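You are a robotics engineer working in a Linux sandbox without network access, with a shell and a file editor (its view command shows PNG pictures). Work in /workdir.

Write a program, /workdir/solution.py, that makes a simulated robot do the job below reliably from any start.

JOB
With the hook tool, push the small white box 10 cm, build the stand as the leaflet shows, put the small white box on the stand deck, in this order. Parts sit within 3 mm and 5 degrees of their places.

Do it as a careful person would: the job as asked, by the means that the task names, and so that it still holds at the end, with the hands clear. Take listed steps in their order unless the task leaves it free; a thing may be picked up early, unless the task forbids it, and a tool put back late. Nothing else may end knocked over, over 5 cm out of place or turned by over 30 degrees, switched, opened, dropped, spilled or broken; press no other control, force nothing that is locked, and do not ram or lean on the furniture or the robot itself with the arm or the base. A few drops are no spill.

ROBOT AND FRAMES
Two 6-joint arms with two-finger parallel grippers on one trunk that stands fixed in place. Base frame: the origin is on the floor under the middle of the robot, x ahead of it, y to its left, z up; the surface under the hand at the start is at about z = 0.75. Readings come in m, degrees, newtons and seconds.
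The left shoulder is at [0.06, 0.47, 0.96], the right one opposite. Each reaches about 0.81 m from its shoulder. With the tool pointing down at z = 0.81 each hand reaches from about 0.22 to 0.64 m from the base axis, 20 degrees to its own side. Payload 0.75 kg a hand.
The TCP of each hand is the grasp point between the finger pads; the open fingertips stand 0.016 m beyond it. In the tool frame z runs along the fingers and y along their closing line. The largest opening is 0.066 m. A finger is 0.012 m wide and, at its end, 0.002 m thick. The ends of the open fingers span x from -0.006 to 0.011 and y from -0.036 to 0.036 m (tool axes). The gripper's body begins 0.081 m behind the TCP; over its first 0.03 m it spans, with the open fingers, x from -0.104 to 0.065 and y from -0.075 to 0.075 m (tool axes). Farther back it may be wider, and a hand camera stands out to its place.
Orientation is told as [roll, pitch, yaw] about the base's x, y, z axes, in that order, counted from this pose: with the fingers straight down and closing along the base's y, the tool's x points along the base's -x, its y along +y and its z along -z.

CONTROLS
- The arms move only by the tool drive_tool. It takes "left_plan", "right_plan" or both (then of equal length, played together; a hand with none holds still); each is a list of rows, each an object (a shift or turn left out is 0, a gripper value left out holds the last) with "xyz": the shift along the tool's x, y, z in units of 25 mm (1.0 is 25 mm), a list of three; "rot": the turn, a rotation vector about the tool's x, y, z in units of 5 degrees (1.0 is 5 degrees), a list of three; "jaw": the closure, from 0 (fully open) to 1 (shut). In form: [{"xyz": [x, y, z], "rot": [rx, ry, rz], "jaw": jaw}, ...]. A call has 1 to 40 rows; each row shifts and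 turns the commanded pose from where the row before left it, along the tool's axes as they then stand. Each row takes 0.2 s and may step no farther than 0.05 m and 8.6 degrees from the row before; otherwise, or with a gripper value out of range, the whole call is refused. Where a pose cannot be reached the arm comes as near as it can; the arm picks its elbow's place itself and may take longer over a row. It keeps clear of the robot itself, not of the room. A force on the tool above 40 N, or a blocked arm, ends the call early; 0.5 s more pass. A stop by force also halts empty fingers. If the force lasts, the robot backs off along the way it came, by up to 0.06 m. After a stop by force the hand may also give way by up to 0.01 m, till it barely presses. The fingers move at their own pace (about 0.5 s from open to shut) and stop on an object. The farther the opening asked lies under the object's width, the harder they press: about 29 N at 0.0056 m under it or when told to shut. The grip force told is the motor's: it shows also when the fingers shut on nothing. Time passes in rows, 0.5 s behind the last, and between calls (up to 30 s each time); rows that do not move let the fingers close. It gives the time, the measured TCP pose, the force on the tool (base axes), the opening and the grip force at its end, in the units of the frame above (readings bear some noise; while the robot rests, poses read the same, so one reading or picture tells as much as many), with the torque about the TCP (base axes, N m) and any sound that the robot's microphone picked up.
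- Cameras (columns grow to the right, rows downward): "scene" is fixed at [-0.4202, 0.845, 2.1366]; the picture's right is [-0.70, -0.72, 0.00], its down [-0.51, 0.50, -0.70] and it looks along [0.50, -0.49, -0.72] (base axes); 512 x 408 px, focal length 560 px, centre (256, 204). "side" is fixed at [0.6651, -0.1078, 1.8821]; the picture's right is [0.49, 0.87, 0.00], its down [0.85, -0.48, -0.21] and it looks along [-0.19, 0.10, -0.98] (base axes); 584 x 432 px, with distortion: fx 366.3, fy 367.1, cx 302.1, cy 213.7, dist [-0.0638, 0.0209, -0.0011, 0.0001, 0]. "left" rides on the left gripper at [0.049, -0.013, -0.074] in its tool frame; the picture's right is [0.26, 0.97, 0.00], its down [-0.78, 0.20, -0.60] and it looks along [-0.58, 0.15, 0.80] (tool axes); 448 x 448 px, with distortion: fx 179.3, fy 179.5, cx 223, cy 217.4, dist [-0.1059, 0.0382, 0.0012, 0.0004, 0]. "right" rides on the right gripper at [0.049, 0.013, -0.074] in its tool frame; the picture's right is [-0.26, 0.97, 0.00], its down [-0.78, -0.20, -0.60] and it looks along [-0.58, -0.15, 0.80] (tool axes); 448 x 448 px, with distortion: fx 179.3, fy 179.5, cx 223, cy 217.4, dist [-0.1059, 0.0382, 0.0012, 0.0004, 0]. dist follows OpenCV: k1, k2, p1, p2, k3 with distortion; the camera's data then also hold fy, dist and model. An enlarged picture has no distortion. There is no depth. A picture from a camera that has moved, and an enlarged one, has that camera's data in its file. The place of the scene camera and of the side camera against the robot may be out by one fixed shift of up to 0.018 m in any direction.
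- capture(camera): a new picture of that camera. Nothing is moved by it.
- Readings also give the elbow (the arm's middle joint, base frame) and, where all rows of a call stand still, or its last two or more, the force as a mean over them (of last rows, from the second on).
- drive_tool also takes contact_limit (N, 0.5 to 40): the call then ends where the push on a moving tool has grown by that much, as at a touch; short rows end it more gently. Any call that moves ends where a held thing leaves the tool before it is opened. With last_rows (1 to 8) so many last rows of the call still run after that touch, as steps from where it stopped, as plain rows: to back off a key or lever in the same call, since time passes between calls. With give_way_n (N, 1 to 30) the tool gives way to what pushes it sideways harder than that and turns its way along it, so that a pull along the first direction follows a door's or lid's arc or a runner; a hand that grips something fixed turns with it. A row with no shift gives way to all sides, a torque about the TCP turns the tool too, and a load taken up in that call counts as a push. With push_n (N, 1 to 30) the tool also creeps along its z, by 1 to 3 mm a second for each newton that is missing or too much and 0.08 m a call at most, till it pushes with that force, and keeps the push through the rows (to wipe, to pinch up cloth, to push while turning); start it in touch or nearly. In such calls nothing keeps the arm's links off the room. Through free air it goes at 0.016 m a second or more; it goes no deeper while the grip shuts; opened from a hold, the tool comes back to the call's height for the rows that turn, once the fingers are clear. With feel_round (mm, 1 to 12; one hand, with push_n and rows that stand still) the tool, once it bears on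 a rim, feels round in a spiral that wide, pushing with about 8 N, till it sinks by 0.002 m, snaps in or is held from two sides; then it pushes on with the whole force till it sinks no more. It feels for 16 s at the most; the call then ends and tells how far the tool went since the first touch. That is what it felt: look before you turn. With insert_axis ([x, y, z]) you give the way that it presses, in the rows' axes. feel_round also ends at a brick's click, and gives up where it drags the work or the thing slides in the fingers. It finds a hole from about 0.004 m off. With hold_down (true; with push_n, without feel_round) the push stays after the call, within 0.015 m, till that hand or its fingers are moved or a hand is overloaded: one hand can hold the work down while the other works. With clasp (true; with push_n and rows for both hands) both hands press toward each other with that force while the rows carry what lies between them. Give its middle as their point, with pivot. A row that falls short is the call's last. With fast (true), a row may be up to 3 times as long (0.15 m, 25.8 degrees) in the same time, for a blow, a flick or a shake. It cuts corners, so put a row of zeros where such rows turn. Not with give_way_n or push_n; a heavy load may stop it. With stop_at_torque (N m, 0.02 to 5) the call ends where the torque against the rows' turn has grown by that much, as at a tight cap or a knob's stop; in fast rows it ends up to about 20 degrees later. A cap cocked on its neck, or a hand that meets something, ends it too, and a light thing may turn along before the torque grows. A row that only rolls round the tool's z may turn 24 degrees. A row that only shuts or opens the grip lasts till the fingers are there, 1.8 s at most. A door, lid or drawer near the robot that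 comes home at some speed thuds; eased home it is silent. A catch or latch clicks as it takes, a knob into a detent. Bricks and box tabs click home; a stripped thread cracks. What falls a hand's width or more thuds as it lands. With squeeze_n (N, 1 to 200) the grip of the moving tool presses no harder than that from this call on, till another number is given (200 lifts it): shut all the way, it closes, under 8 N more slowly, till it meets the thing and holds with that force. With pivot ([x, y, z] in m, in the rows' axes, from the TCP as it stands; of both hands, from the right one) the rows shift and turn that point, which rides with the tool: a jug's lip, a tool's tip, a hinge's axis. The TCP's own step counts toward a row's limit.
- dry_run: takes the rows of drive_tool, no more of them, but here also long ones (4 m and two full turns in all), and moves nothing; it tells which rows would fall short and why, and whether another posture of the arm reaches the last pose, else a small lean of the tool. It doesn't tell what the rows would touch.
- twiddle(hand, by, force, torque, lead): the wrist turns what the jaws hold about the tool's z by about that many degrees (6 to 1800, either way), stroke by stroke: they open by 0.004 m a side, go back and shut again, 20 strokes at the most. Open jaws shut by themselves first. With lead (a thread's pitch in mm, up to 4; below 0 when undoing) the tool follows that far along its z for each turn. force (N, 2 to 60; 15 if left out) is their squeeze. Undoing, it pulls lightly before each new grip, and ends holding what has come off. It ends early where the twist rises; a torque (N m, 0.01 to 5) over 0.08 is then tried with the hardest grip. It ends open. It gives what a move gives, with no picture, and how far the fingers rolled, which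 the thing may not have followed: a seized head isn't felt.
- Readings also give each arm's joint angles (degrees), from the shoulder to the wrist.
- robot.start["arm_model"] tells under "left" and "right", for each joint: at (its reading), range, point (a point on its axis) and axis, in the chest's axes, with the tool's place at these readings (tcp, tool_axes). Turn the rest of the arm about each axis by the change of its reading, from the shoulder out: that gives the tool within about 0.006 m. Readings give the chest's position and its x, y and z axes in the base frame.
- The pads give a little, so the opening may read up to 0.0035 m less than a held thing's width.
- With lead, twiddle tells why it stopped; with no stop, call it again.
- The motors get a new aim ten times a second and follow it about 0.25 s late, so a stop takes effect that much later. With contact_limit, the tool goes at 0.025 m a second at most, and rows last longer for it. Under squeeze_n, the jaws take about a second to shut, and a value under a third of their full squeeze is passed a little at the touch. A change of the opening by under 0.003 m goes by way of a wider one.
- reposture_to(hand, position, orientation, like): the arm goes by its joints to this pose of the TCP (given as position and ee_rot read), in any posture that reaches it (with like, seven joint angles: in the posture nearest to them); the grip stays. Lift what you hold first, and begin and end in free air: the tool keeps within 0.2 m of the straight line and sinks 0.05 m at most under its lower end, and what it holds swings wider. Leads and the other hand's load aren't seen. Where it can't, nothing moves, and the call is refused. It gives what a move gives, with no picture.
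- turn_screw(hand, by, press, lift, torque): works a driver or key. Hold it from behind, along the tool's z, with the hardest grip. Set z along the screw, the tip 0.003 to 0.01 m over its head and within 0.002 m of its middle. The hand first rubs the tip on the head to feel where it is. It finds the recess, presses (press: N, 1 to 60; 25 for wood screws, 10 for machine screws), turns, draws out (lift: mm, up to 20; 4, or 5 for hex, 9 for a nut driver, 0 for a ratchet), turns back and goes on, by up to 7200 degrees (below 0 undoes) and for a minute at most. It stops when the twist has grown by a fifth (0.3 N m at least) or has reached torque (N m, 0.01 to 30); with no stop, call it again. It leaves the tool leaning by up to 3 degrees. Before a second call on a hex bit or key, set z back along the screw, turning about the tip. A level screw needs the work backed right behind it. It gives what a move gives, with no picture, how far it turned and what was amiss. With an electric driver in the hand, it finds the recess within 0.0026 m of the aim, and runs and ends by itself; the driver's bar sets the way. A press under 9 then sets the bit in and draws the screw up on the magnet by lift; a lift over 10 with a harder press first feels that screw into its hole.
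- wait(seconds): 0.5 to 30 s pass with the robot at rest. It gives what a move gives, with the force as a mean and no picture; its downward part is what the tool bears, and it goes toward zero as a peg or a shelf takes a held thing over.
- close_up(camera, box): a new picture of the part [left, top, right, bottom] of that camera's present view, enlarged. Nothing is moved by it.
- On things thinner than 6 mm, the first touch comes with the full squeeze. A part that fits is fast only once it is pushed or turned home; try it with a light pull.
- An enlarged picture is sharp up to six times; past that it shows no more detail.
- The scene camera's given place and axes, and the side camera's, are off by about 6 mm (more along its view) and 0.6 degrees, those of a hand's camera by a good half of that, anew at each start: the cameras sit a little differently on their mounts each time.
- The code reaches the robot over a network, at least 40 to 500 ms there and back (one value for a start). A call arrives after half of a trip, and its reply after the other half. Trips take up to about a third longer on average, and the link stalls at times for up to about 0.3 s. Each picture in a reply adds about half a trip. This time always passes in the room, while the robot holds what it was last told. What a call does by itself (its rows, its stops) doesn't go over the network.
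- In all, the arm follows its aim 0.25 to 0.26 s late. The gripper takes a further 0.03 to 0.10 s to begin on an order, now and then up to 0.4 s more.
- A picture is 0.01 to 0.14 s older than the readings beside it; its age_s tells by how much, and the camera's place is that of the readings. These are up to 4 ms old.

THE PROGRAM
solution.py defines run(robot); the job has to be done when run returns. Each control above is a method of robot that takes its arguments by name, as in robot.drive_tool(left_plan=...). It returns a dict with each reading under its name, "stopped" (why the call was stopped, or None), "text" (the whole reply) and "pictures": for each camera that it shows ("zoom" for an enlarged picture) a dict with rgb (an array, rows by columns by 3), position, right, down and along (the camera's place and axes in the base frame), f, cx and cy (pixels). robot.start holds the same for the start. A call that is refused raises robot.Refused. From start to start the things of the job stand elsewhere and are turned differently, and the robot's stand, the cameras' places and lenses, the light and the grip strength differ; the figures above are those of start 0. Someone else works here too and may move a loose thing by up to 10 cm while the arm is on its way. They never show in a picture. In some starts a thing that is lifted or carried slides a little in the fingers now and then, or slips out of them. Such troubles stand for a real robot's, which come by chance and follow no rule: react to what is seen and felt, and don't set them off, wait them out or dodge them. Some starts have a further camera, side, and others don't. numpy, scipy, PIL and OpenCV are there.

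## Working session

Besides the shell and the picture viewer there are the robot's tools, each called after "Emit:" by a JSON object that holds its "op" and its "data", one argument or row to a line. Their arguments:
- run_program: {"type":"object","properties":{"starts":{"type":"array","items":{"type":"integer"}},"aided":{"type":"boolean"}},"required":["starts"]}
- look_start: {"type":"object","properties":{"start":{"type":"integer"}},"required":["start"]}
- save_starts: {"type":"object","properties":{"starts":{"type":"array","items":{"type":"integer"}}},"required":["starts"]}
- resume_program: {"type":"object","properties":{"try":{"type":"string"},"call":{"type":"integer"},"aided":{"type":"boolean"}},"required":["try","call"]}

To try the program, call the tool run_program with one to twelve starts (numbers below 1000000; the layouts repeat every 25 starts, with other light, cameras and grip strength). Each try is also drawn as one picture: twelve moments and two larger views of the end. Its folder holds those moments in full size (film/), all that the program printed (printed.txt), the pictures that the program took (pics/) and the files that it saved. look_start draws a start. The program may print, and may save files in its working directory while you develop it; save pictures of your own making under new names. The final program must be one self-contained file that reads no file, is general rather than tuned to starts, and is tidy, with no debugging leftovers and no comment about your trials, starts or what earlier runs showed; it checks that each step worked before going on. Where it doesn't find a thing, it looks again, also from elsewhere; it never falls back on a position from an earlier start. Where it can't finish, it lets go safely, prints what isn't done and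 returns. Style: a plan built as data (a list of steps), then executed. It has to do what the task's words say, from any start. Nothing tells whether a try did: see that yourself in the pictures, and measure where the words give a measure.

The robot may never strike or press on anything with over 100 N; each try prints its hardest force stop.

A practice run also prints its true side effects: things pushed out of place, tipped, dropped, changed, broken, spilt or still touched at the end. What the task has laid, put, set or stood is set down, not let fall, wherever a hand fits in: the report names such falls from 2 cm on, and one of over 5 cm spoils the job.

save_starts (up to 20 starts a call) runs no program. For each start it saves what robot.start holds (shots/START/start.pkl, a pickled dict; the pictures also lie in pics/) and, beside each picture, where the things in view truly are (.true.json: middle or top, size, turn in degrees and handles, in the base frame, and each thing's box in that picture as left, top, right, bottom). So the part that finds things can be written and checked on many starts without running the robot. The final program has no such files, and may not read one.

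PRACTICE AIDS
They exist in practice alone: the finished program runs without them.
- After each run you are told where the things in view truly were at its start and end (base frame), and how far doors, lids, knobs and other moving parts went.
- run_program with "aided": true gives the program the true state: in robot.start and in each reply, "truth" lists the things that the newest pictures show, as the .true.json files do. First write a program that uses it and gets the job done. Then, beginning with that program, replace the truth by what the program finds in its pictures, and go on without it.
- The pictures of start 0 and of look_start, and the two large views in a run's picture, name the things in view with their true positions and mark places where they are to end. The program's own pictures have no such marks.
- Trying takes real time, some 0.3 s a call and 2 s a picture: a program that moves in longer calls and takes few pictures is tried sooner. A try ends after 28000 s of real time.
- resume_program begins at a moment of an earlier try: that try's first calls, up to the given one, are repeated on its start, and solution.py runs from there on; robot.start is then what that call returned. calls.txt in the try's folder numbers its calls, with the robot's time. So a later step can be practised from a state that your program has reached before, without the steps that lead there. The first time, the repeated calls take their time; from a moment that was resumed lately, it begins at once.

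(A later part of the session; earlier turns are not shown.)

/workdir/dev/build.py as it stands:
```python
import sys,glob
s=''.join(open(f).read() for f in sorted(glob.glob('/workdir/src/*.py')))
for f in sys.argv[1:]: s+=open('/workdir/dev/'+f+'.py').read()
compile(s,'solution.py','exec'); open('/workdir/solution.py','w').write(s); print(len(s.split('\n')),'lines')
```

```bash
cd /workdir; cat src/80_job.py src/90_run.py
```

```text
# ---------------------------------------------------------------- the steps of the job

PUSH, ELBOW_ROOM = 0.107, 0.21
AWAY = pose(9 * Z)
ON_EDGE = turned(pose(BOX_SIDE * X), -55 * DEG * Y, BOX_SIDE / 2 * X)
DECK_HOMES = [flat(0, 0, yaw, SOCKET_TOP - SPIGOT + SHOULDER) for yaw in (0, np.pi)]
CONTACTS = ([flat(0, y, yaw * DEG, 0) for y, yaw in ((0.135, 0), (0.11, 0), (0.135, 180))]
            + [flat(x, 0, yaw * DEG, 0) for x in (0.28, 0.385) for yaw in (90, -90)])


def survey(bench):
    """Find the things whose place isn't known."""
    for thing in bench.things:
        if not thing.known:
            bench.look(thing)
        if thing.home is None:
            thing.home = thing.pose


def box_ease(bench, box_pose, hook_pose):
    return ease(bench, bench.box, box_pose, bench.hook, local=hook_pose)


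def pushed(bench):
    return np.zeros(3) if bench.push_origin is None else bench.box.middle - bench.push_origin


def strokes(bench):
    """Ways to push the box the rest of its way: a merit and the hook's poses above, before, midway and after."""
    box, hook, found = bench.box, bench.hook, []
    middle = box.pose[:3, 3]
    gone, site = pushed(bench), bench.base.pose[:3, 3] + base_shift(bench)
    for skew in np.arange(0, 360, 15) * DEG:
        yaw = bearing(box.pose[:, 0]) + skew
        way, corner = heading(yaw), abs(np.sin(2 * skew))
        left = np.sqrt(max(0, (gone @ way) ** 2 - gone @ gone + PUSH ** 2)) - gone @ way
        track = [flat(*(middle + share * left * way)[:2], yaw) for share in (0.3, 0.6, 1)]
        gap = bench.room(box, track, [hook]).min() - 0.015 * corner
        if gap < 0.003:
            continue
        outward = min((track[-1][:3, 3] - arm.shoulder for arm in bench.arms), key=length)
        overshot = shifted(track[-1], 0.012 * heading(bearing(outward)))
        grips = max(box_ease(bench, overshot, AWAY), min(-3, 3 - 10 * length(outward)))
        undone = max(0, PUSH - 0.005 - length((track[-1] - box.home)[:3, 3]))
        crowding = max(0, ELBOW_ROOM - length(track[-1][:3, 3] - site))
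        merit = grips - 0.5 * corner + 20 * min(gap, 0.02) - 10 * (left + undone + crowding)
        for contact, lean, slope, height in itertools.product(CONTACTS, range(-24, 25, 8), (-12, 0, 12), (0.03, 0.04)):
            tilted = pose(axes=turn(slope * DEG * X) @ turn(lean * DEG * Y)) @ inverse(contact)
            touch = flat(*(middle - (BOX_SIDE / 2 + PIPE) * way)[:2], yaw, TABLE + height) @ tilted
            balls = cover(HOOK, touch)
            if (balls[:, 2] - balls[:, 3]).min() > TABLE + 0.004:
                back = -(0.018 + 0.014 * corner) * way
                found.append((merit - (abs(lean) + 2 * abs(slope)) / 150 - 10 * height,
                              [shifted(touch, shift) for shift in (back + 0.07 * Z, back, left / 2 * way, left * way)]))
    return found


def best_stroke(bench, holds):
    """The best of the ways to push, and the best of some holds for it; a hold has an arm, a pose and a merit."""
    options = strokes(bench)
    frames = [frame for _, stroke in options for frame in stroke]
    room = bench.room(bench.hook, frames, [bench.box]).reshape(-1, 4).min(1) if options else []
    options = [(merit + 30 * min(gap, 0.02), stroke) for (merit, stroke), gap in zip(options, room) if gap > 0.004]
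    best = (-np.inf, None, None)
    for key, (arm, hold, ease) in holds.items():
        paths = [[frame @ inverse(hold) for frame in stroke] for _, stroke in options]
        reach = merits(bench, arm, paths, [bench.hook, bench.box], 2 * PIPE)
        best = max([best] + [(ease + own + merit, key, stroke) for own, (merit, stroke) in zip(reach, options)],
                   key=lambda option: option[0])
    return best[1:]


def take_hook(bench):
    """Take the hook with a grip that suits a stroke; while there is none, draw the hook nearer."""
    hook = bench.hook
    bench.look(hook)
    for _ in range(3):
        picks = ways(bench, hook, [hook.pose])
        holds = {(arm, grip): (arm, inverse(grip.tool), merit) for (arm, grip), (merit, _) in picks.items()}
        pick, _ = best_stroke(bench, holds)
        if pick:
            arm, grip = pick
            take(bench, arm, hook, grip, picks[pick][1])
            lift(bench, arm)
            return arm
        draw_near(bench, hook)
    raise Failed("no grip on the hook suits a free way to push the box")


def held_stroke(bench, arm):
    """The poses of the hook before, midway and after the best stroke, as an arm holds it."""
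    _, stroke = best_stroke(bench, {arm: (arm, arm.hold, 0)})
    if not stroke:
        raise Failed("there is no free way to push the box")
    return stroke[1:]


def sweep(bench, arm, before, midway, after):
    """Lower the hook behind the box and push through poses of the tool; the last bit goes by a look at the box."""
    box, travel = bench.box, 2 * (after - midway)[:3, 3]
    way, rest = unit(travel), min(0.02, length(travel) / 3)
    for height in (0.06, 0.01):
        arm.glide(shifted(before, height * Z))
    arm.settle(before, 0.002)
    arm.glide(shifted(after, -rest * way), 0.004)
    box.pose = shifted(box.pose, travel - rest * way)
    if bench.sight(arm, box, span=0.03) or bench.view(box, box.pose, [], span=0.03):
        rest = np.clip(PUSH - length(pushed(bench)), 0, 0.04)
        after = shifted(after, ((arm.tool - after)[:3, 3] @ way + rest) * way)
    box.pose = shifted(box.pose, rest * way)
    bench.park(bench.other(arm))
    arm.glide(after, 0.002)
    arm.nudge(after)
    arm.glide(shifted(after, -0.015 * way))
    arm.rise(0.07)


def push_box(bench):
    """Push the box till it has gone its way; the way counts anew if the box isn't where the hook left it."""
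    box = bench.box
    for _ in range(5):
        expected = box.middle
        bench.look(box)
        if length(box.middle - expected) > 0.04:
            bench.push_origin = None
        if length(pushed(bench)) > PUSH - 0.0035:
            box.home = box.pose
            return
        arm = bench.holder(bench.hook) or take_hook(bench)
        stroke = bring(bench, arm, box, lambda: held_stroke(bench, arm))
        if bench.push_origin is None:
            bench.push_origin = box.middle
        sweep(bench, arm, *(box.pose @ frame @ inverse(arm.hold) for frame in stroke))
    raise Failed("the box doesn't go far enough")


def lay_hook(bench):
    """Lay the hook down well within reach, as near to its home as it leaves the box and the base's way free."""
    hook, box = bench.hook, bench.box
    free, shift = box_ease(bench, box.pose, AWAY), base_shift(bench)
    if not bench.holder(hook) and box_ease(bench, box.pose, hook.pose) >= free - 0.6:
        return
    arm = fetch(bench, hook, [hook.pose])
    for loss, gap in ((0.1, 0.012), (0.5, 0.006)):
        for frame in places(bench, hook, hook.home, gap):
            if (carry_merits(bench, arm, [frame]) > -0.8 - loss and track_gap(bench, hook, frame, shift) > 2 * gap
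                    and box_ease(bench, box.pose, frame) >= free - loss
                    and ways(bench, hook, [shifted(frame, 0.01 * X)])):
                lay(bench, arm, frame)
                return bench.look(hook)
    raise Failed("there is no room for the hook")


def return_hook(bench):
    """Lay the hook back at its home, or as near to it as the hands reach."""
    hook = bench.hook
    spots = itertools.chain([hook.home], places(bench, hook, hook.home, 0.005))
    home = next((frame for frame in spots if ways(bench, hook, [frame])), hook.home)
    for _ in range(3):
        if not bench.holder(hook) and any(length(cover(HOOK, hook.pose) - cover(HOOK, frame)).max() < play
                                          for frame, play in ((hook.home, 0.04), (home, 0.015))):
            return
        carry(bench, hook, [home])
        bench.look(hook)
    raise Failed("the hook isn't back at its place")


def farness(bench, point):
    return max(length((point - arm.shoulder)[:2]) for arm in bench.arms)


def base_track(bench, shift):
    """Poses through which the base may swing while it is drawn."""
    return [shifted(bench.base.pose, share * shift) @ spin(share * yaw * DEG)
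            for share in np.linspace(0.2, 1, 5) for yaw in (-35, 0, 35)]


def small_things(bench):
    return [bench.box, *bench.posts.values()]


def base_shift(bench):
    """The shift that takes the base to a free place that both hands reach; zero if they reach it already."""
    base, nearest = bench.base, bench.field[0][0] + 0.05
    limit, options = max(0.55, farness(bench, nearest * X) + 0.015), []
    if farness(bench, base.middle) < limit + 0.02:
        return np.zeros(3)
    for x, y in itertools.product(nearest + np.arange(0, 0.13, 0.015), np.arange(-0.075, 0.08, 0.015)):
        spot = np.array([x, y, TABLE])
        shift = spot - base.pose[:3, 3]
        if farness(bench, spot) < limit:
            options.append((12 * min(bench.room(base, base_track(bench, shift)).min(), 0.03) - 0.1 * length(shift)
                            + 1.5 * min(ELBOW_ROOM, *(length(thing.middle - spot) for thing in small_things(bench)))
                            - 4 * max(farness(bench, spot), 0.53), shift))
    return max(options, key=lambda option: option[0])[1]


def track_gap(bench, thing, frame, shift):
    return gaps_to(cover(thing.shape, frame), [(BASE, each) for each in base_track(bench, shift)]).min()


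def hinders(bench, thing, shift):
    """Whether a thing is in the way of the base's shift or, with none, would be hard to grip beside the stand."""
    if shift.any():
        return track_gap(bench, thing, thing.pose, shift) < 0.005 and bool(ways(bench, thing, [thing.pose]))
    return ease(bench, thing, thing.pose, bench.base, shape=STAND) < ease(bench, thing, thing.pose, bench.base) - 0.4


def move_away(bench, thing, shift):
    """Set a thing down at a free place that is clear of the base's way."""
    spots = (frame for frame in places(bench, thing, thing.home, 0.025)
             if track_gap(bench, thing, frame, shift) > 0.015 + thing.radius and ways(bench, thing, [frame]))
    stand = {"shape": STAND, "local": shifted(bench.base.pose, shift)}
    spot = max(itertools.islice(spots, 8), key=lambda frame: ease(bench, thing, frame, bench.base, **stand))
    carry(bench, thing, [spot])
    bench.look(thing)
    thing.home = thing.pose


def draw_base(bench):
    """Draw the base by its leading socket to where both hands reach it, moving small things out of its way."""
    for _ in range(5):
        if base_shift(bench).any():
            bench.look(bench.base)
        shift = base_shift(bench)
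        for thing in small_things(bench):
            if bench.holder(thing) or hinders(bench, thing, shift):
                move_away(bench, thing, shift)
        if not shift.any():
            return
        drag(bench, bench.base, shift)
    raise Failed("the base doesn't come within reach")


def fit_leg(bench, index):
    """Press a leg into the free socket that is farthest away."""
    base = bench.base
    if not bench.holder(bench.legs[index]):
        draw_base(bench)
    taken = [leg.local[:2, 3] for leg in bench.legs if leg.support]
    homes = [pose((*at, SOCKET_TOP - SPIGOT)) for at in SOCKETS if all(length(other - at) > 0.02 for other in taken)]
    home = max(homes, key=lambda home: length((base.pose @ home)[:3, 3] - bench.left.shoulder))
    seat(bench, bench.legs[index], base, [home], SPIGOT, (4, 8, 12, 18))


def fit_deck(bench):
    seat(bench, bench.deck, bench.base, DECK_HOMES, LEG_TOP - SHOULDER)


def fit_post(bench, colour):
    home = pose((*PINS[colour], DECK_TOP))
    seat(bench, bench.posts[colour], bench.deck, [home], PIN_TOP - DECK_TOP, (2, 4, 6, 8, 11))


def check_deck(bench):
    """Put the deck on again if the work on it has raised it off the legs."""
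    deck, used = bench.deck, []
    for _ in range(3 * (deck.support is bench.base)):
        if bench.view(deck, deck.pose, used) and sits(deck, DECK_HOMES[0], np.inf):
            return
    fit_deck(bench)


def right_box(bench):
    """While the box's lid isn't on top, set the box down on an edge so that it settles on the next face."""
    box = bench.box
    for _ in range(5):
        frame = tipped(box)
        if frame is None:
            return
        spots = itertools.islice(places(bench, box, flat(*frame[:2, 3]), 0.04), 0, 3000, 11)
        goals = [spot @ ON_EDGE for spot in spots if bench.room(box, [spot @ pose(BOX_SIDE / 2 * X)]) > 0.02]
        box.pose, box.fold = frame, 1
        box.grips = [replace(grip, tool=spin(yaw * DEG) @ grip.tool) for grip in BOX_GRIPS for yaw in range(0, 360, 90)]
        try:
            box.pose = carry(bench, box, goals, box.grips[::4]) @ inverse(ON_EDGE)
        finally:
            box.fold, box.grips = 4, BOX_GRIPS
        bench.look(box)
    raise Failed("the box doesn't come to stand upright")


def put_box(bench):
    box, deck, middle = bench.box, bench.deck, pose((0, -0.004, DECK_TOP))
    if not bench.holder(box):
        bench.look(box)
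        if box_ease(bench, box.pose, AWAY) == -np.inf and box.pose[2, 3] < TABLE + 0.01:
            bench.push_origin = None
            push_box(bench)
        lay_hook(bench)
        right_box(bench)
    arm = fetch(bench, box, [deck.pose @ middle])
    home, = bring(bench, arm, deck, lambda: [best_goal(bench, arm, [deck.pose @ middle])])
    lay(bench, arm, deck.pose @ home)
    check_seat(bench, arm, box, deck, home)
    if tipped(box) is not None:
        raise Failed("the box lies on its side")


def clear_hands(bench):
    """Park both arms; one of them may have to wait for the other."""
    with contextlib.suppress(Failed):
        bench.park(bench.left)
    bench.park(bench.right)
    bench.park(bench.left)


# ---------------------------------------------------------------- the plan

PLAN = [
    ("clear the hands", clear_hands),
    ("calibrate the arms", calibrate),
    ("find the things", survey),
    ("push the box with the hook", push_box),
    ("lay the hook down", lay_hook),
    ("draw the base within reach", draw_base),
    *[(f"press leg {index + 1} into the base", fit_leg, index) for index in range(len(SOCKETS))],
    ("put the deck on the legs", fit_deck),
    *[(f"press the {colour} post on its pin", fit_post, colour) for colour in PINS],
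    ("see that the deck still sits", check_deck),
    ("put the box on the deck", put_box),
    ("put the hook back", return_hook),
    ("clear the hands", clear_hands),
]


def back_off(bench, arm):
    """Bring a hand clear of the things; what it has lost or was only drawing is to be sought anew."""
    thing, arm.trim = arm.load, np.zeros(3)
    if thing and (not arm.holds or arm.grip in thing.knobs):
        release(arm)
        thing.lose()
    elif thing:
        arm.rise(0.03, 0.004)
    elif bench.gaps(arm, [arm.joints], floor=bench.floor).min() < 0.015:
        arm.glide(arm.tool @ pose(-0.04 * Z), 0.006)
        arm.open_to(WIDEST)


def recover(bench, afresh):
    """After a failure, bring the hands clear of the things; to start afresh, also park them and set loads down."""
    for arm in bench.arms:
        with contextlib.suppress(Failed):
            back_off(bench, arm)
    if afresh:
        with contextlib.suppress(Failed):
            clear_hands(bench)
        for arm in bench.arms:
            if arm.load:
                set_aside(bench, arm)


def give_up(bench):
    """Lower each load till it all but touches, let go of it and clear the hands."""
    for arm in bench.arms:
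        if arm.load:
            tools = [shifted(arm.tool, -drop * Z) for drop in np.arange(0, 0.5, 0.003)]
            touching = bench.gaps(arm, list(map(arm.backward, tools))).min(1) < 0.003
            arm.glide(tools[touching.argmax()], 0.004)
            release(arm)
    clear_hands(bench)


def attempt(bench, words, action, *arguments):
    """Do a step, trying again whatever goes wrong; tells whether it is done."""
    for failures in range(6):
        try:
            if failures and bench.base.home is not None:
                survey(bench)
            action(bench, *arguments)
            return True
        except Exception as trouble:
            print(f"Trying to {words}: {trouble}.")
            recover(bench, afresh=failures % 2)
    return False


def run(robot):
    bench = Bench(robot)
    for index, step in enumerate(PLAN):
        if not attempt(bench, *step):
            attempt(bench, "let go", give_up)
            print("Not done:", "; ".join(words for words, *_ in PLAN[index:-1]))
            return
    print("Done.")
```

```bash
cd /workdir; cat src/70_handle.py
```

```text
# ---------------------------------------------------------------- taking and putting

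IN_HAND = (0.006, 0.0006, 0.006, 0.1, 0.2, 0.03)
SLIPS = ([pose(0.012 * way) for way in (Z, -Z, X, -X, Z - X / 2, 2 * Z - X)]
         + [pose(axes=turn(sign * angle * DEG * Y)) for angle in range(15, 91, 15) for sign in (1, -1)])
PECKS = [0.00065 * np.sqrt(k) * heading(137.5 * k * DEG) for k in (0, *range(15))]  # evenly spread on a disc


def approach(tool, grip):
    """The poses by which the open hand comes to a grip: above it, beside it and on it."""
    beside = tool @ pose(grip.entry * X)
    return beside @ pose(-0.045 * Z), beside, tool


def merits(bench, arm, paths, apart, opening):
    """How well an arm can pass through each of some equally long lists of poses; -inf where it can't."""
    leeways = np.array([min(map(arm.leeway, path)) for path in paths])
    result, open_ways = np.full(len(paths), -np.inf), np.flatnonzero(leeways > 0)
    if len(open_ways):
        joints = np.array([[arm.backward(tool) for tool in paths[index]] for index in open_ways])
        gaps = bench.gaps(arm, joints.reshape(-1, 6), [*apart, bench.other(arm)], opening)
        gaps = gaps.reshape(*joints.shape[:2], -1).min(1)
        merit = (0.25 * np.log(np.minimum(leeways[open_ways] / (25 * DEG), 1)) - 40 * np.maximum(0.012 - gaps, 0).sum(1)
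                 - abs(joints[:, -1]) @ (0, 0, 0, 0.1, 0, 0.04))
        result[open_ways] = np.where(gaps.min(1) > -0.001, merit, -np.inf)
    return result


def ways(bench, thing, frames, grips=None):
    """For each arm and grip that can hold a thing at one of some poses: the merit and the best tool pose."""
    found = {}
    for arm, grip in itertools.product(bench.arms, grips or thing.grips):
        tools = [frame @ turning @ grip.tool for frame in frames for turning in thing.spins]
        paths = [(shifted(tool, 0.03 * Z), *approach(tool, grip)) for tool in tools]
        merit = merits(bench, arm, paths, [thing], grip.opening) - grip.cost / 2
        if merit.max() > -np.inf:
            found[arm, grip] = merit.max(), tools[merit.argmax()]
    return found


def ease(bench, thing, frame, other, **changes):
    """How well a thing could be gripped at a pose, with the hands empty and another thing changed."""
    supposed = copy.copy(bench)
    supposed.arms = supposed.left, supposed.right = [copy.copy(arm) for arm in bench.arms]
    supposed.left.load = supposed.right.load = None
    supposed.things = [replace(other, **changes) if each is other else each for each in bench.things]
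    return max((merit for merit, _ in ways(supposed, thing, [frame]).values()), default=-np.inf)


def places(bench, thing, near, gap=0.012):
    """Poses at which a thing lies free, tilted as at the pose near; those that move it least come first."""
    middle, steps = place(near, thing.centre), [0.002 * k * abs(k) + 0.015 * k for k in range(-10, 11)]
    yaws = [0] if thing.fold == ROUND and near[2, 2] > 0.9 else np.arange(-180, 180, 12) * DEG
    moves = sorted(itertools.product(steps, steps, yaws), key=lambda move: length(move * np.r_[1, 1, thing.radius / 2]))
    for first in range(0, len(moves), 100):
        frames = [shifted(turned(near, yaw * Z, middle), (x, y, 0)) for x, y, yaw in moves[first:first + 100]]
        yield from itertools.compress(frames, bench.room(thing, frames) > gap)


def see_hold(bench, arm):
    """See how the load sits in the fingers, where it may have slid or swivelled; tells whether that is clear."""
    thing, pad, guess, bodies = arm.load, arm.tool @ pose(PAD), arm.tool @ arm.hold, bench.bodies(arm)
    if not arm.holds:
        raise Failed(f"the {thing.name} has left the fingers")
    picture = arm.picture(surround(thing.shape, guess, 0.014))
    found = refit(thing.shape, guess, IN_HAND, picture, pad, bodies)
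    for slip in SLIPS:
        if found.quality < 0.76:
            other = refit(thing.shape, pad @ slip @ inverse(pad) @ guess, IN_HAND, picture, pad, bodies, 1)
            if other.quality > found.quality + 0.08 and other.hits > 0.9 * found.hits:
                found = other
    if found.quality > 0.52:
        arm.hold = inverse(arm.tool) @ found.pose
    thing.pose = arm.tool @ arm.hold
    return found.quality > 0.52


def check_hold(bench, arm, play=20 * DEG):
    before = arm.hold
    if not see_hold(bench, arm):
        raise Failed(f"it isn't clear how the {arm.load.name} is held")
    if length(turn_vector(inverse(before) @ arm.hold)) > play:
        raise Failed(f"the {arm.load.name} has swivelled in the fingers")


def take(bench, arm, thing, grip, tool):
    """Shut a hand on a thing, after a last look at it from close by."""
    hold = inverse(tool) @ thing.pose
    bench.park(bench.other(arm))
    arm.open_to(WIDEST)
    bench.go(arm, approach(tool, grip)[0])
    if not bench.sight(arm, thing):
        raise Failed(f"the {thing.name} isn't seen where it was")
    _, beside, tool = approach(thing.pose @ inverse(hold), grip)
    arm.open_to(grip.opening)
    arm.glide(beside @ pose(-0.004 * Z), 0.006)
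    arm.settle(beside, 0.001)
    if grip.entry:
        arm.nudge(tool)
    arm.load, arm.grip, arm.hold = thing, grip, shifted(hold, place(inverse(arm.tool), tool[:3, 3]) * (1, 0, 1))
    thing.rest_on(None)
    thing.fallen = False
    arm.shut(thing.squeeze)
    if not arm.holds:
        raise Failed(f"the fingers have missed the {thing.name}")


def lift(bench, arm):
    """Draw the load straight up out of its place; if it doesn't hang true it is put back, unless it would topple."""
    start, hold, slim = arm.tool, arm.hold, arm.load.fold == ROUND
    arm.rise(0.03, 0.004)
    try:
        check_hold(bench, arm, (20 if slim else 10) * DEG)
    except Failed:
        if arm.holds and not slim:
            arm.glide(start, 0.003)
            arm.hold = hold
            release(arm)
        raise


def release(arm):
    """Open the fingers and take them away from the load."""
    thing, grip = arm.load, arm.grip
    thing.pose = arm.tool @ arm.hold
    if not arm.holds:
        thing.lose()
        thing.fallen = grip not in thing.knobs
    arm.load = None
    above, beside, _ = approach(arm.tool, grip)
    arm.open_to(grip.opening)
    if grip.entry:
        arm.glide(beside, 0.004)
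    arm.glide(above, 0.006)
    arm.open_to(WIDEST)


def drag(bench, thing, shift):
    """Draw a thing over the table by its leading knob, raised a little and with a finger behind it."""
    tools, options, way = [thing.pose @ grip.tool for grip in thing.knobs], [], unit(shift)
    paths = [(*approach(tool, grip), shifted(tool, shift)) for tool, grip in zip(tools, thing.knobs)]
    for arm in bench.arms:
        reach = merits(bench, arm, paths, [thing], thing.knobs[0].opening)
        options += [(merit - grip.cost + 10 * (tool[:3, 3] - thing.middle) @ way + 1.5 * (tool[:3, 1] @ way) ** 2,
                     arm, grip, tool) for merit, grip, tool in zip(reach, thing.knobs, tools)]
    merit, arm, grip, tool = max(options, key=lambda option: option[0])
    if merit == -np.inf:
        raise Failed(f"no hand can reach the {thing.name}")
    take(bench, arm, thing, grip, tool)
    start = arm.tool
    for step, pace in ((0.004 * Z, 0.002), (shift + 0.004 * Z, 0.005), (shift, 0.002)):
        arm.glide(shifted(start, step), pace)
    release(arm)
    bench.look(thing)


def draw_near(bench, thing):
    """Draw a thing that is out of reach toward the nearer shoulder, by a way that is free."""
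    homeward = bearing(min((arm.shoulder - thing.middle for arm in bench.arms), key=length))
    shifts = np.array([way * heading(homeward + skew * DEG)
                       for way in (0.02, 0.035, 0.05) for skew in range(-60, 61, 20)])
    room = bench.room(thing, [shifted(thing.pose, shift) for shift in shifts])
    drag(bench, thing, shifts[np.argmax(shifts @ heading(homeward) + 5 * np.minimum(room, 0.01))])


def fetch(bench, thing, goals, grips=None):
    """Take up a thing so that it can be brought to one of some poses, if need be after setting it down elsewhere.

    Where grips are given, it ends up in one of these.
    """
    for _ in range(4):
        if bench.holder(thing):
            break
        bench.look(thing)
        stop, picks, puts = None, ways(bench, thing, [thing.pose]), ways(bench, thing, goals, grips)
        if thing.knobs and not picks:
            draw_near(bench, thing)
            continue
        if not picks or not puts:
            raise Failed(f"no hand can reach the {thing.name}" + (" at its place" if picks else ""))
        if not picks.keys() & puts.keys():
            stop, puts = stopover(bench, thing, picks, puts)
        arm, grip = max(picks.keys() & puts.keys(), key=lambda key: picks[key][0] + puts[key][0])
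        take(bench, arm, thing, grip, picks[arm, grip][1])
        lift(bench, arm)
        if stop is not None:
            lay(bench, arm, best_goal(bench, arm, [stop]))
    if not bench.holder(thing):
        raise Failed(f"the {thing.name} doesn't come to lie as it should")
    return bench.holder(thing)


def stopover(bench, thing, picks, puts):
    """A free place at which a thing can pass from one of some grips to one of some others, and the ways there."""
    for stop in itertools.islice(places(bench, thing, thing.pose), 0, 4000, 7):
        there = ways(bench, thing, [stop])
        if there.keys() & picks.keys() and any(there[key][0] > -1.3 for key in there.keys() & puts.keys()):
            return stop, there
    raise Failed(f"no grip takes the {thing.name} to its place")


def carry_merits(bench, arm, frames):
    """How well an arm can bring its load to each of some poses, and let go there."""
    paths = [approach(frame @ inverse(arm.hold), arm.grip) for frame in frames]
    return merits(bench, arm, paths, [arm.load], arm.grip.opening)


def best_goal(bench, arm, goals):
    """The one of some poses, or of their turns that look alike, to which an arm brings its load best."""
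    frames = [goal @ turning for goal in goals for turning in arm.load.spins]
    merit = carry_merits(bench, arm, frames)
    if merit.max() == -np.inf:
        raise Failed(f"the {arm.load.name} can't be brought to its place as it is held")
    return frames[merit.argmax()]


def lay(bench, arm, goal):
    """Set the load down at a pose."""
    bench.park(bench.other(arm))
    bench.go(arm, shifted(goal, 0.025 * Z) @ inverse(arm.hold))
    see_hold(bench, arm)
    tool = goal @ inverse(arm.hold)
    arm.glide(shifted(tool, 0.008 * Z), 0.004)
    with contextlib.suppress(Failed):
        arm.settle(shifted(tool, 0.005 * Z), 0.001)
    arm.glide(shifted(tool, -0.002 * Z), 0.002)
    release(arm)


def carry(bench, thing, goals, grips=None):
    """Take a thing to the best of some poses, which is returned."""
    arm = fetch(bench, thing, goals, grips)
    goal = best_goal(bench, arm, goals)
    lay(bench, arm, goal)
    return goal


def set_aside(bench, arm):
    """Set the load down where it came from, or else at a free place near by, at worst tilted as it is.

    A leg stands only in its tray.
    """
    thing, held = arm.load, pose(axes=(arm.tool @ arm.hold)[:3, :3])
    balls = cover(thing.shape, held)
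    stances = [stance for stance, _ in thing.stances[thing.shape is LEG:]]
    stances.append(shifted(held, (0.002 + (balls[:, 3] - balls[:, 2]).max()) * Z))
    *spots, makeshifts = (itertools.islice(places(bench, thing, flat(*arm.tool[:2, 3]) @ stance), 0, 2000, 7)
                          for stance in stances)
    for frame in itertools.chain([thing.home] * (thing.fold == ROUND), *zip(*spots), makeshifts):
        if carry_merits(bench, arm, [frame @ turning for turning in thing.spins]).max() > -np.inf:
            return lay(bench, arm, best_goal(bench, arm, [frame]))
    raise Failed(f"there is no room for the {thing.name}")


def watch(bench, arm, thing):
    """See whether a thing is still about where it was; where the load hides it, the other hand goes to look."""
    seen = bench.confirm(thing)
    bench.park(bench.other(arm))
    return seen


def bring(bench, arm, target, plan):
    """Carry the load over a target, and see that this hasn't been moved meanwhile.

    plan gives the poses that the load is to take there; they are returned in the target's frame.
    """
    for wary in (True, True, False):
        known, frames = target.pose, plan()
        tool = frames[0] @ inverse(arm.hold)
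        bench.park(bench.other(arm))
        bench.go(arm, arm.forward(arm.raised(arm.backward(tool), tool[2, 3] + max(0.08, arm.load.radius / 2))))
        check_hold(bench, arm)
        if not wary or watch(bench, arm, target) and length((target.pose - known)[:3, 3]) < 0.008:
            return [inverse(known) @ frame for frame in frames]
        bench.park(arm)
        bench.look(target)


def sits(thing, home, play):
    """Whether a thing was last seen at a home on its support: 3 mm up or down and a play sideways at most."""
    balls = cover(thing.shape, thing.local)
    misses = min((balls - cover(thing.shape, home @ turning) for turning in thing.spins), key=np.linalg.norm)
    return abs(misses[:, 2]).max() < 0.003 and length(misses[:, :2]).max() < play


def check_seat(bench, arm, thing, support, home):
    """See that a thing that was just let go sits at a home on a support; in doubt, look again from farther off."""
    thing.rest_on(support)
    bench.sight(arm, support)
    if bench.sight(arm, thing) and sits(thing, home, 0.005):
        return
    thing.local = home
    for each in (support, thing):
        bench.look(each)
    thing.rest_on(support)
    if not sits(thing, home, 0.007):
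        thing.rest_on(None)
        raise Failed(f"the {thing.name} doesn't sit at its place")


def seat(bench, thing, support, homes, depth, forces=()):
    """Put a part at one of its homes on a support, where it sinks by a depth; press it with forces till it clicks."""
    arm = fetch(bench, thing, [support.pose @ home for home in homes])
    home, = bring(bench, arm, support, lambda: [best_goal(bench, arm, [support.pose @ home for home in homes])])

    def tool(above, offset=0.0):
        return shifted(support.pose @ home, above * Z + offset) @ inverse(arm.hold)

    def height():
        return (arm.tool - tool(0))[2, 3]

    def peck(offset):
        """Try to put the part on at an offset; tells whether it went home."""
        arm.settle(tool(depth + 0.002, offset), 0.0006, place(arm.hold, feet))
        arm.glide(tool(depth - 0.006, offset), 0.002)
        if height() > depth - 0.003:
            return False
        arm.glide(tool(0, offset), 0.002)
        for force in forces:
            if not link.clicked and -0.004 < height() < (0.008 if force <= 4 else 0.003):
                arm.press(tool(0, offset), force, foot())
        return link.clicked if forces else height() < 0.003

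    def foot():
        return (support.pose @ home)[:3, 3]

    link, feet = bench.link, np.c_[SOCKETS, [0] * 4] * (thing.fold != ROUND)
    link.clicked = False
    arm.glide(tool(depth + 0.025))
    for offset in PECKS:
        arm.glide(tool(depth + 0.008), 0.005)
        arm.nudge(tool(depth + 0.006))
        if not watch(bench, arm, support):
            raise Failed(f"the {support.name} isn't seen where it was")
        check_hold(bench, arm)
        if peck(offset):
            break
    else:
        raise Failed(f"the {thing.name} doesn't go on")
    arm.press(shifted(arm.tool, -0.001 * Z), 2, foot())
    release(arm)
    if forces and not link.clicked:
        raise Failed(f"the {thing.name} has come loose again")
    check_seat(bench, arm, thing, support, home)
```

```bash
cd /workdir; awk 'length>120' src/*.py; python dev/build.py; cp -r src bak/src_031
```

```text
2058 lines
```

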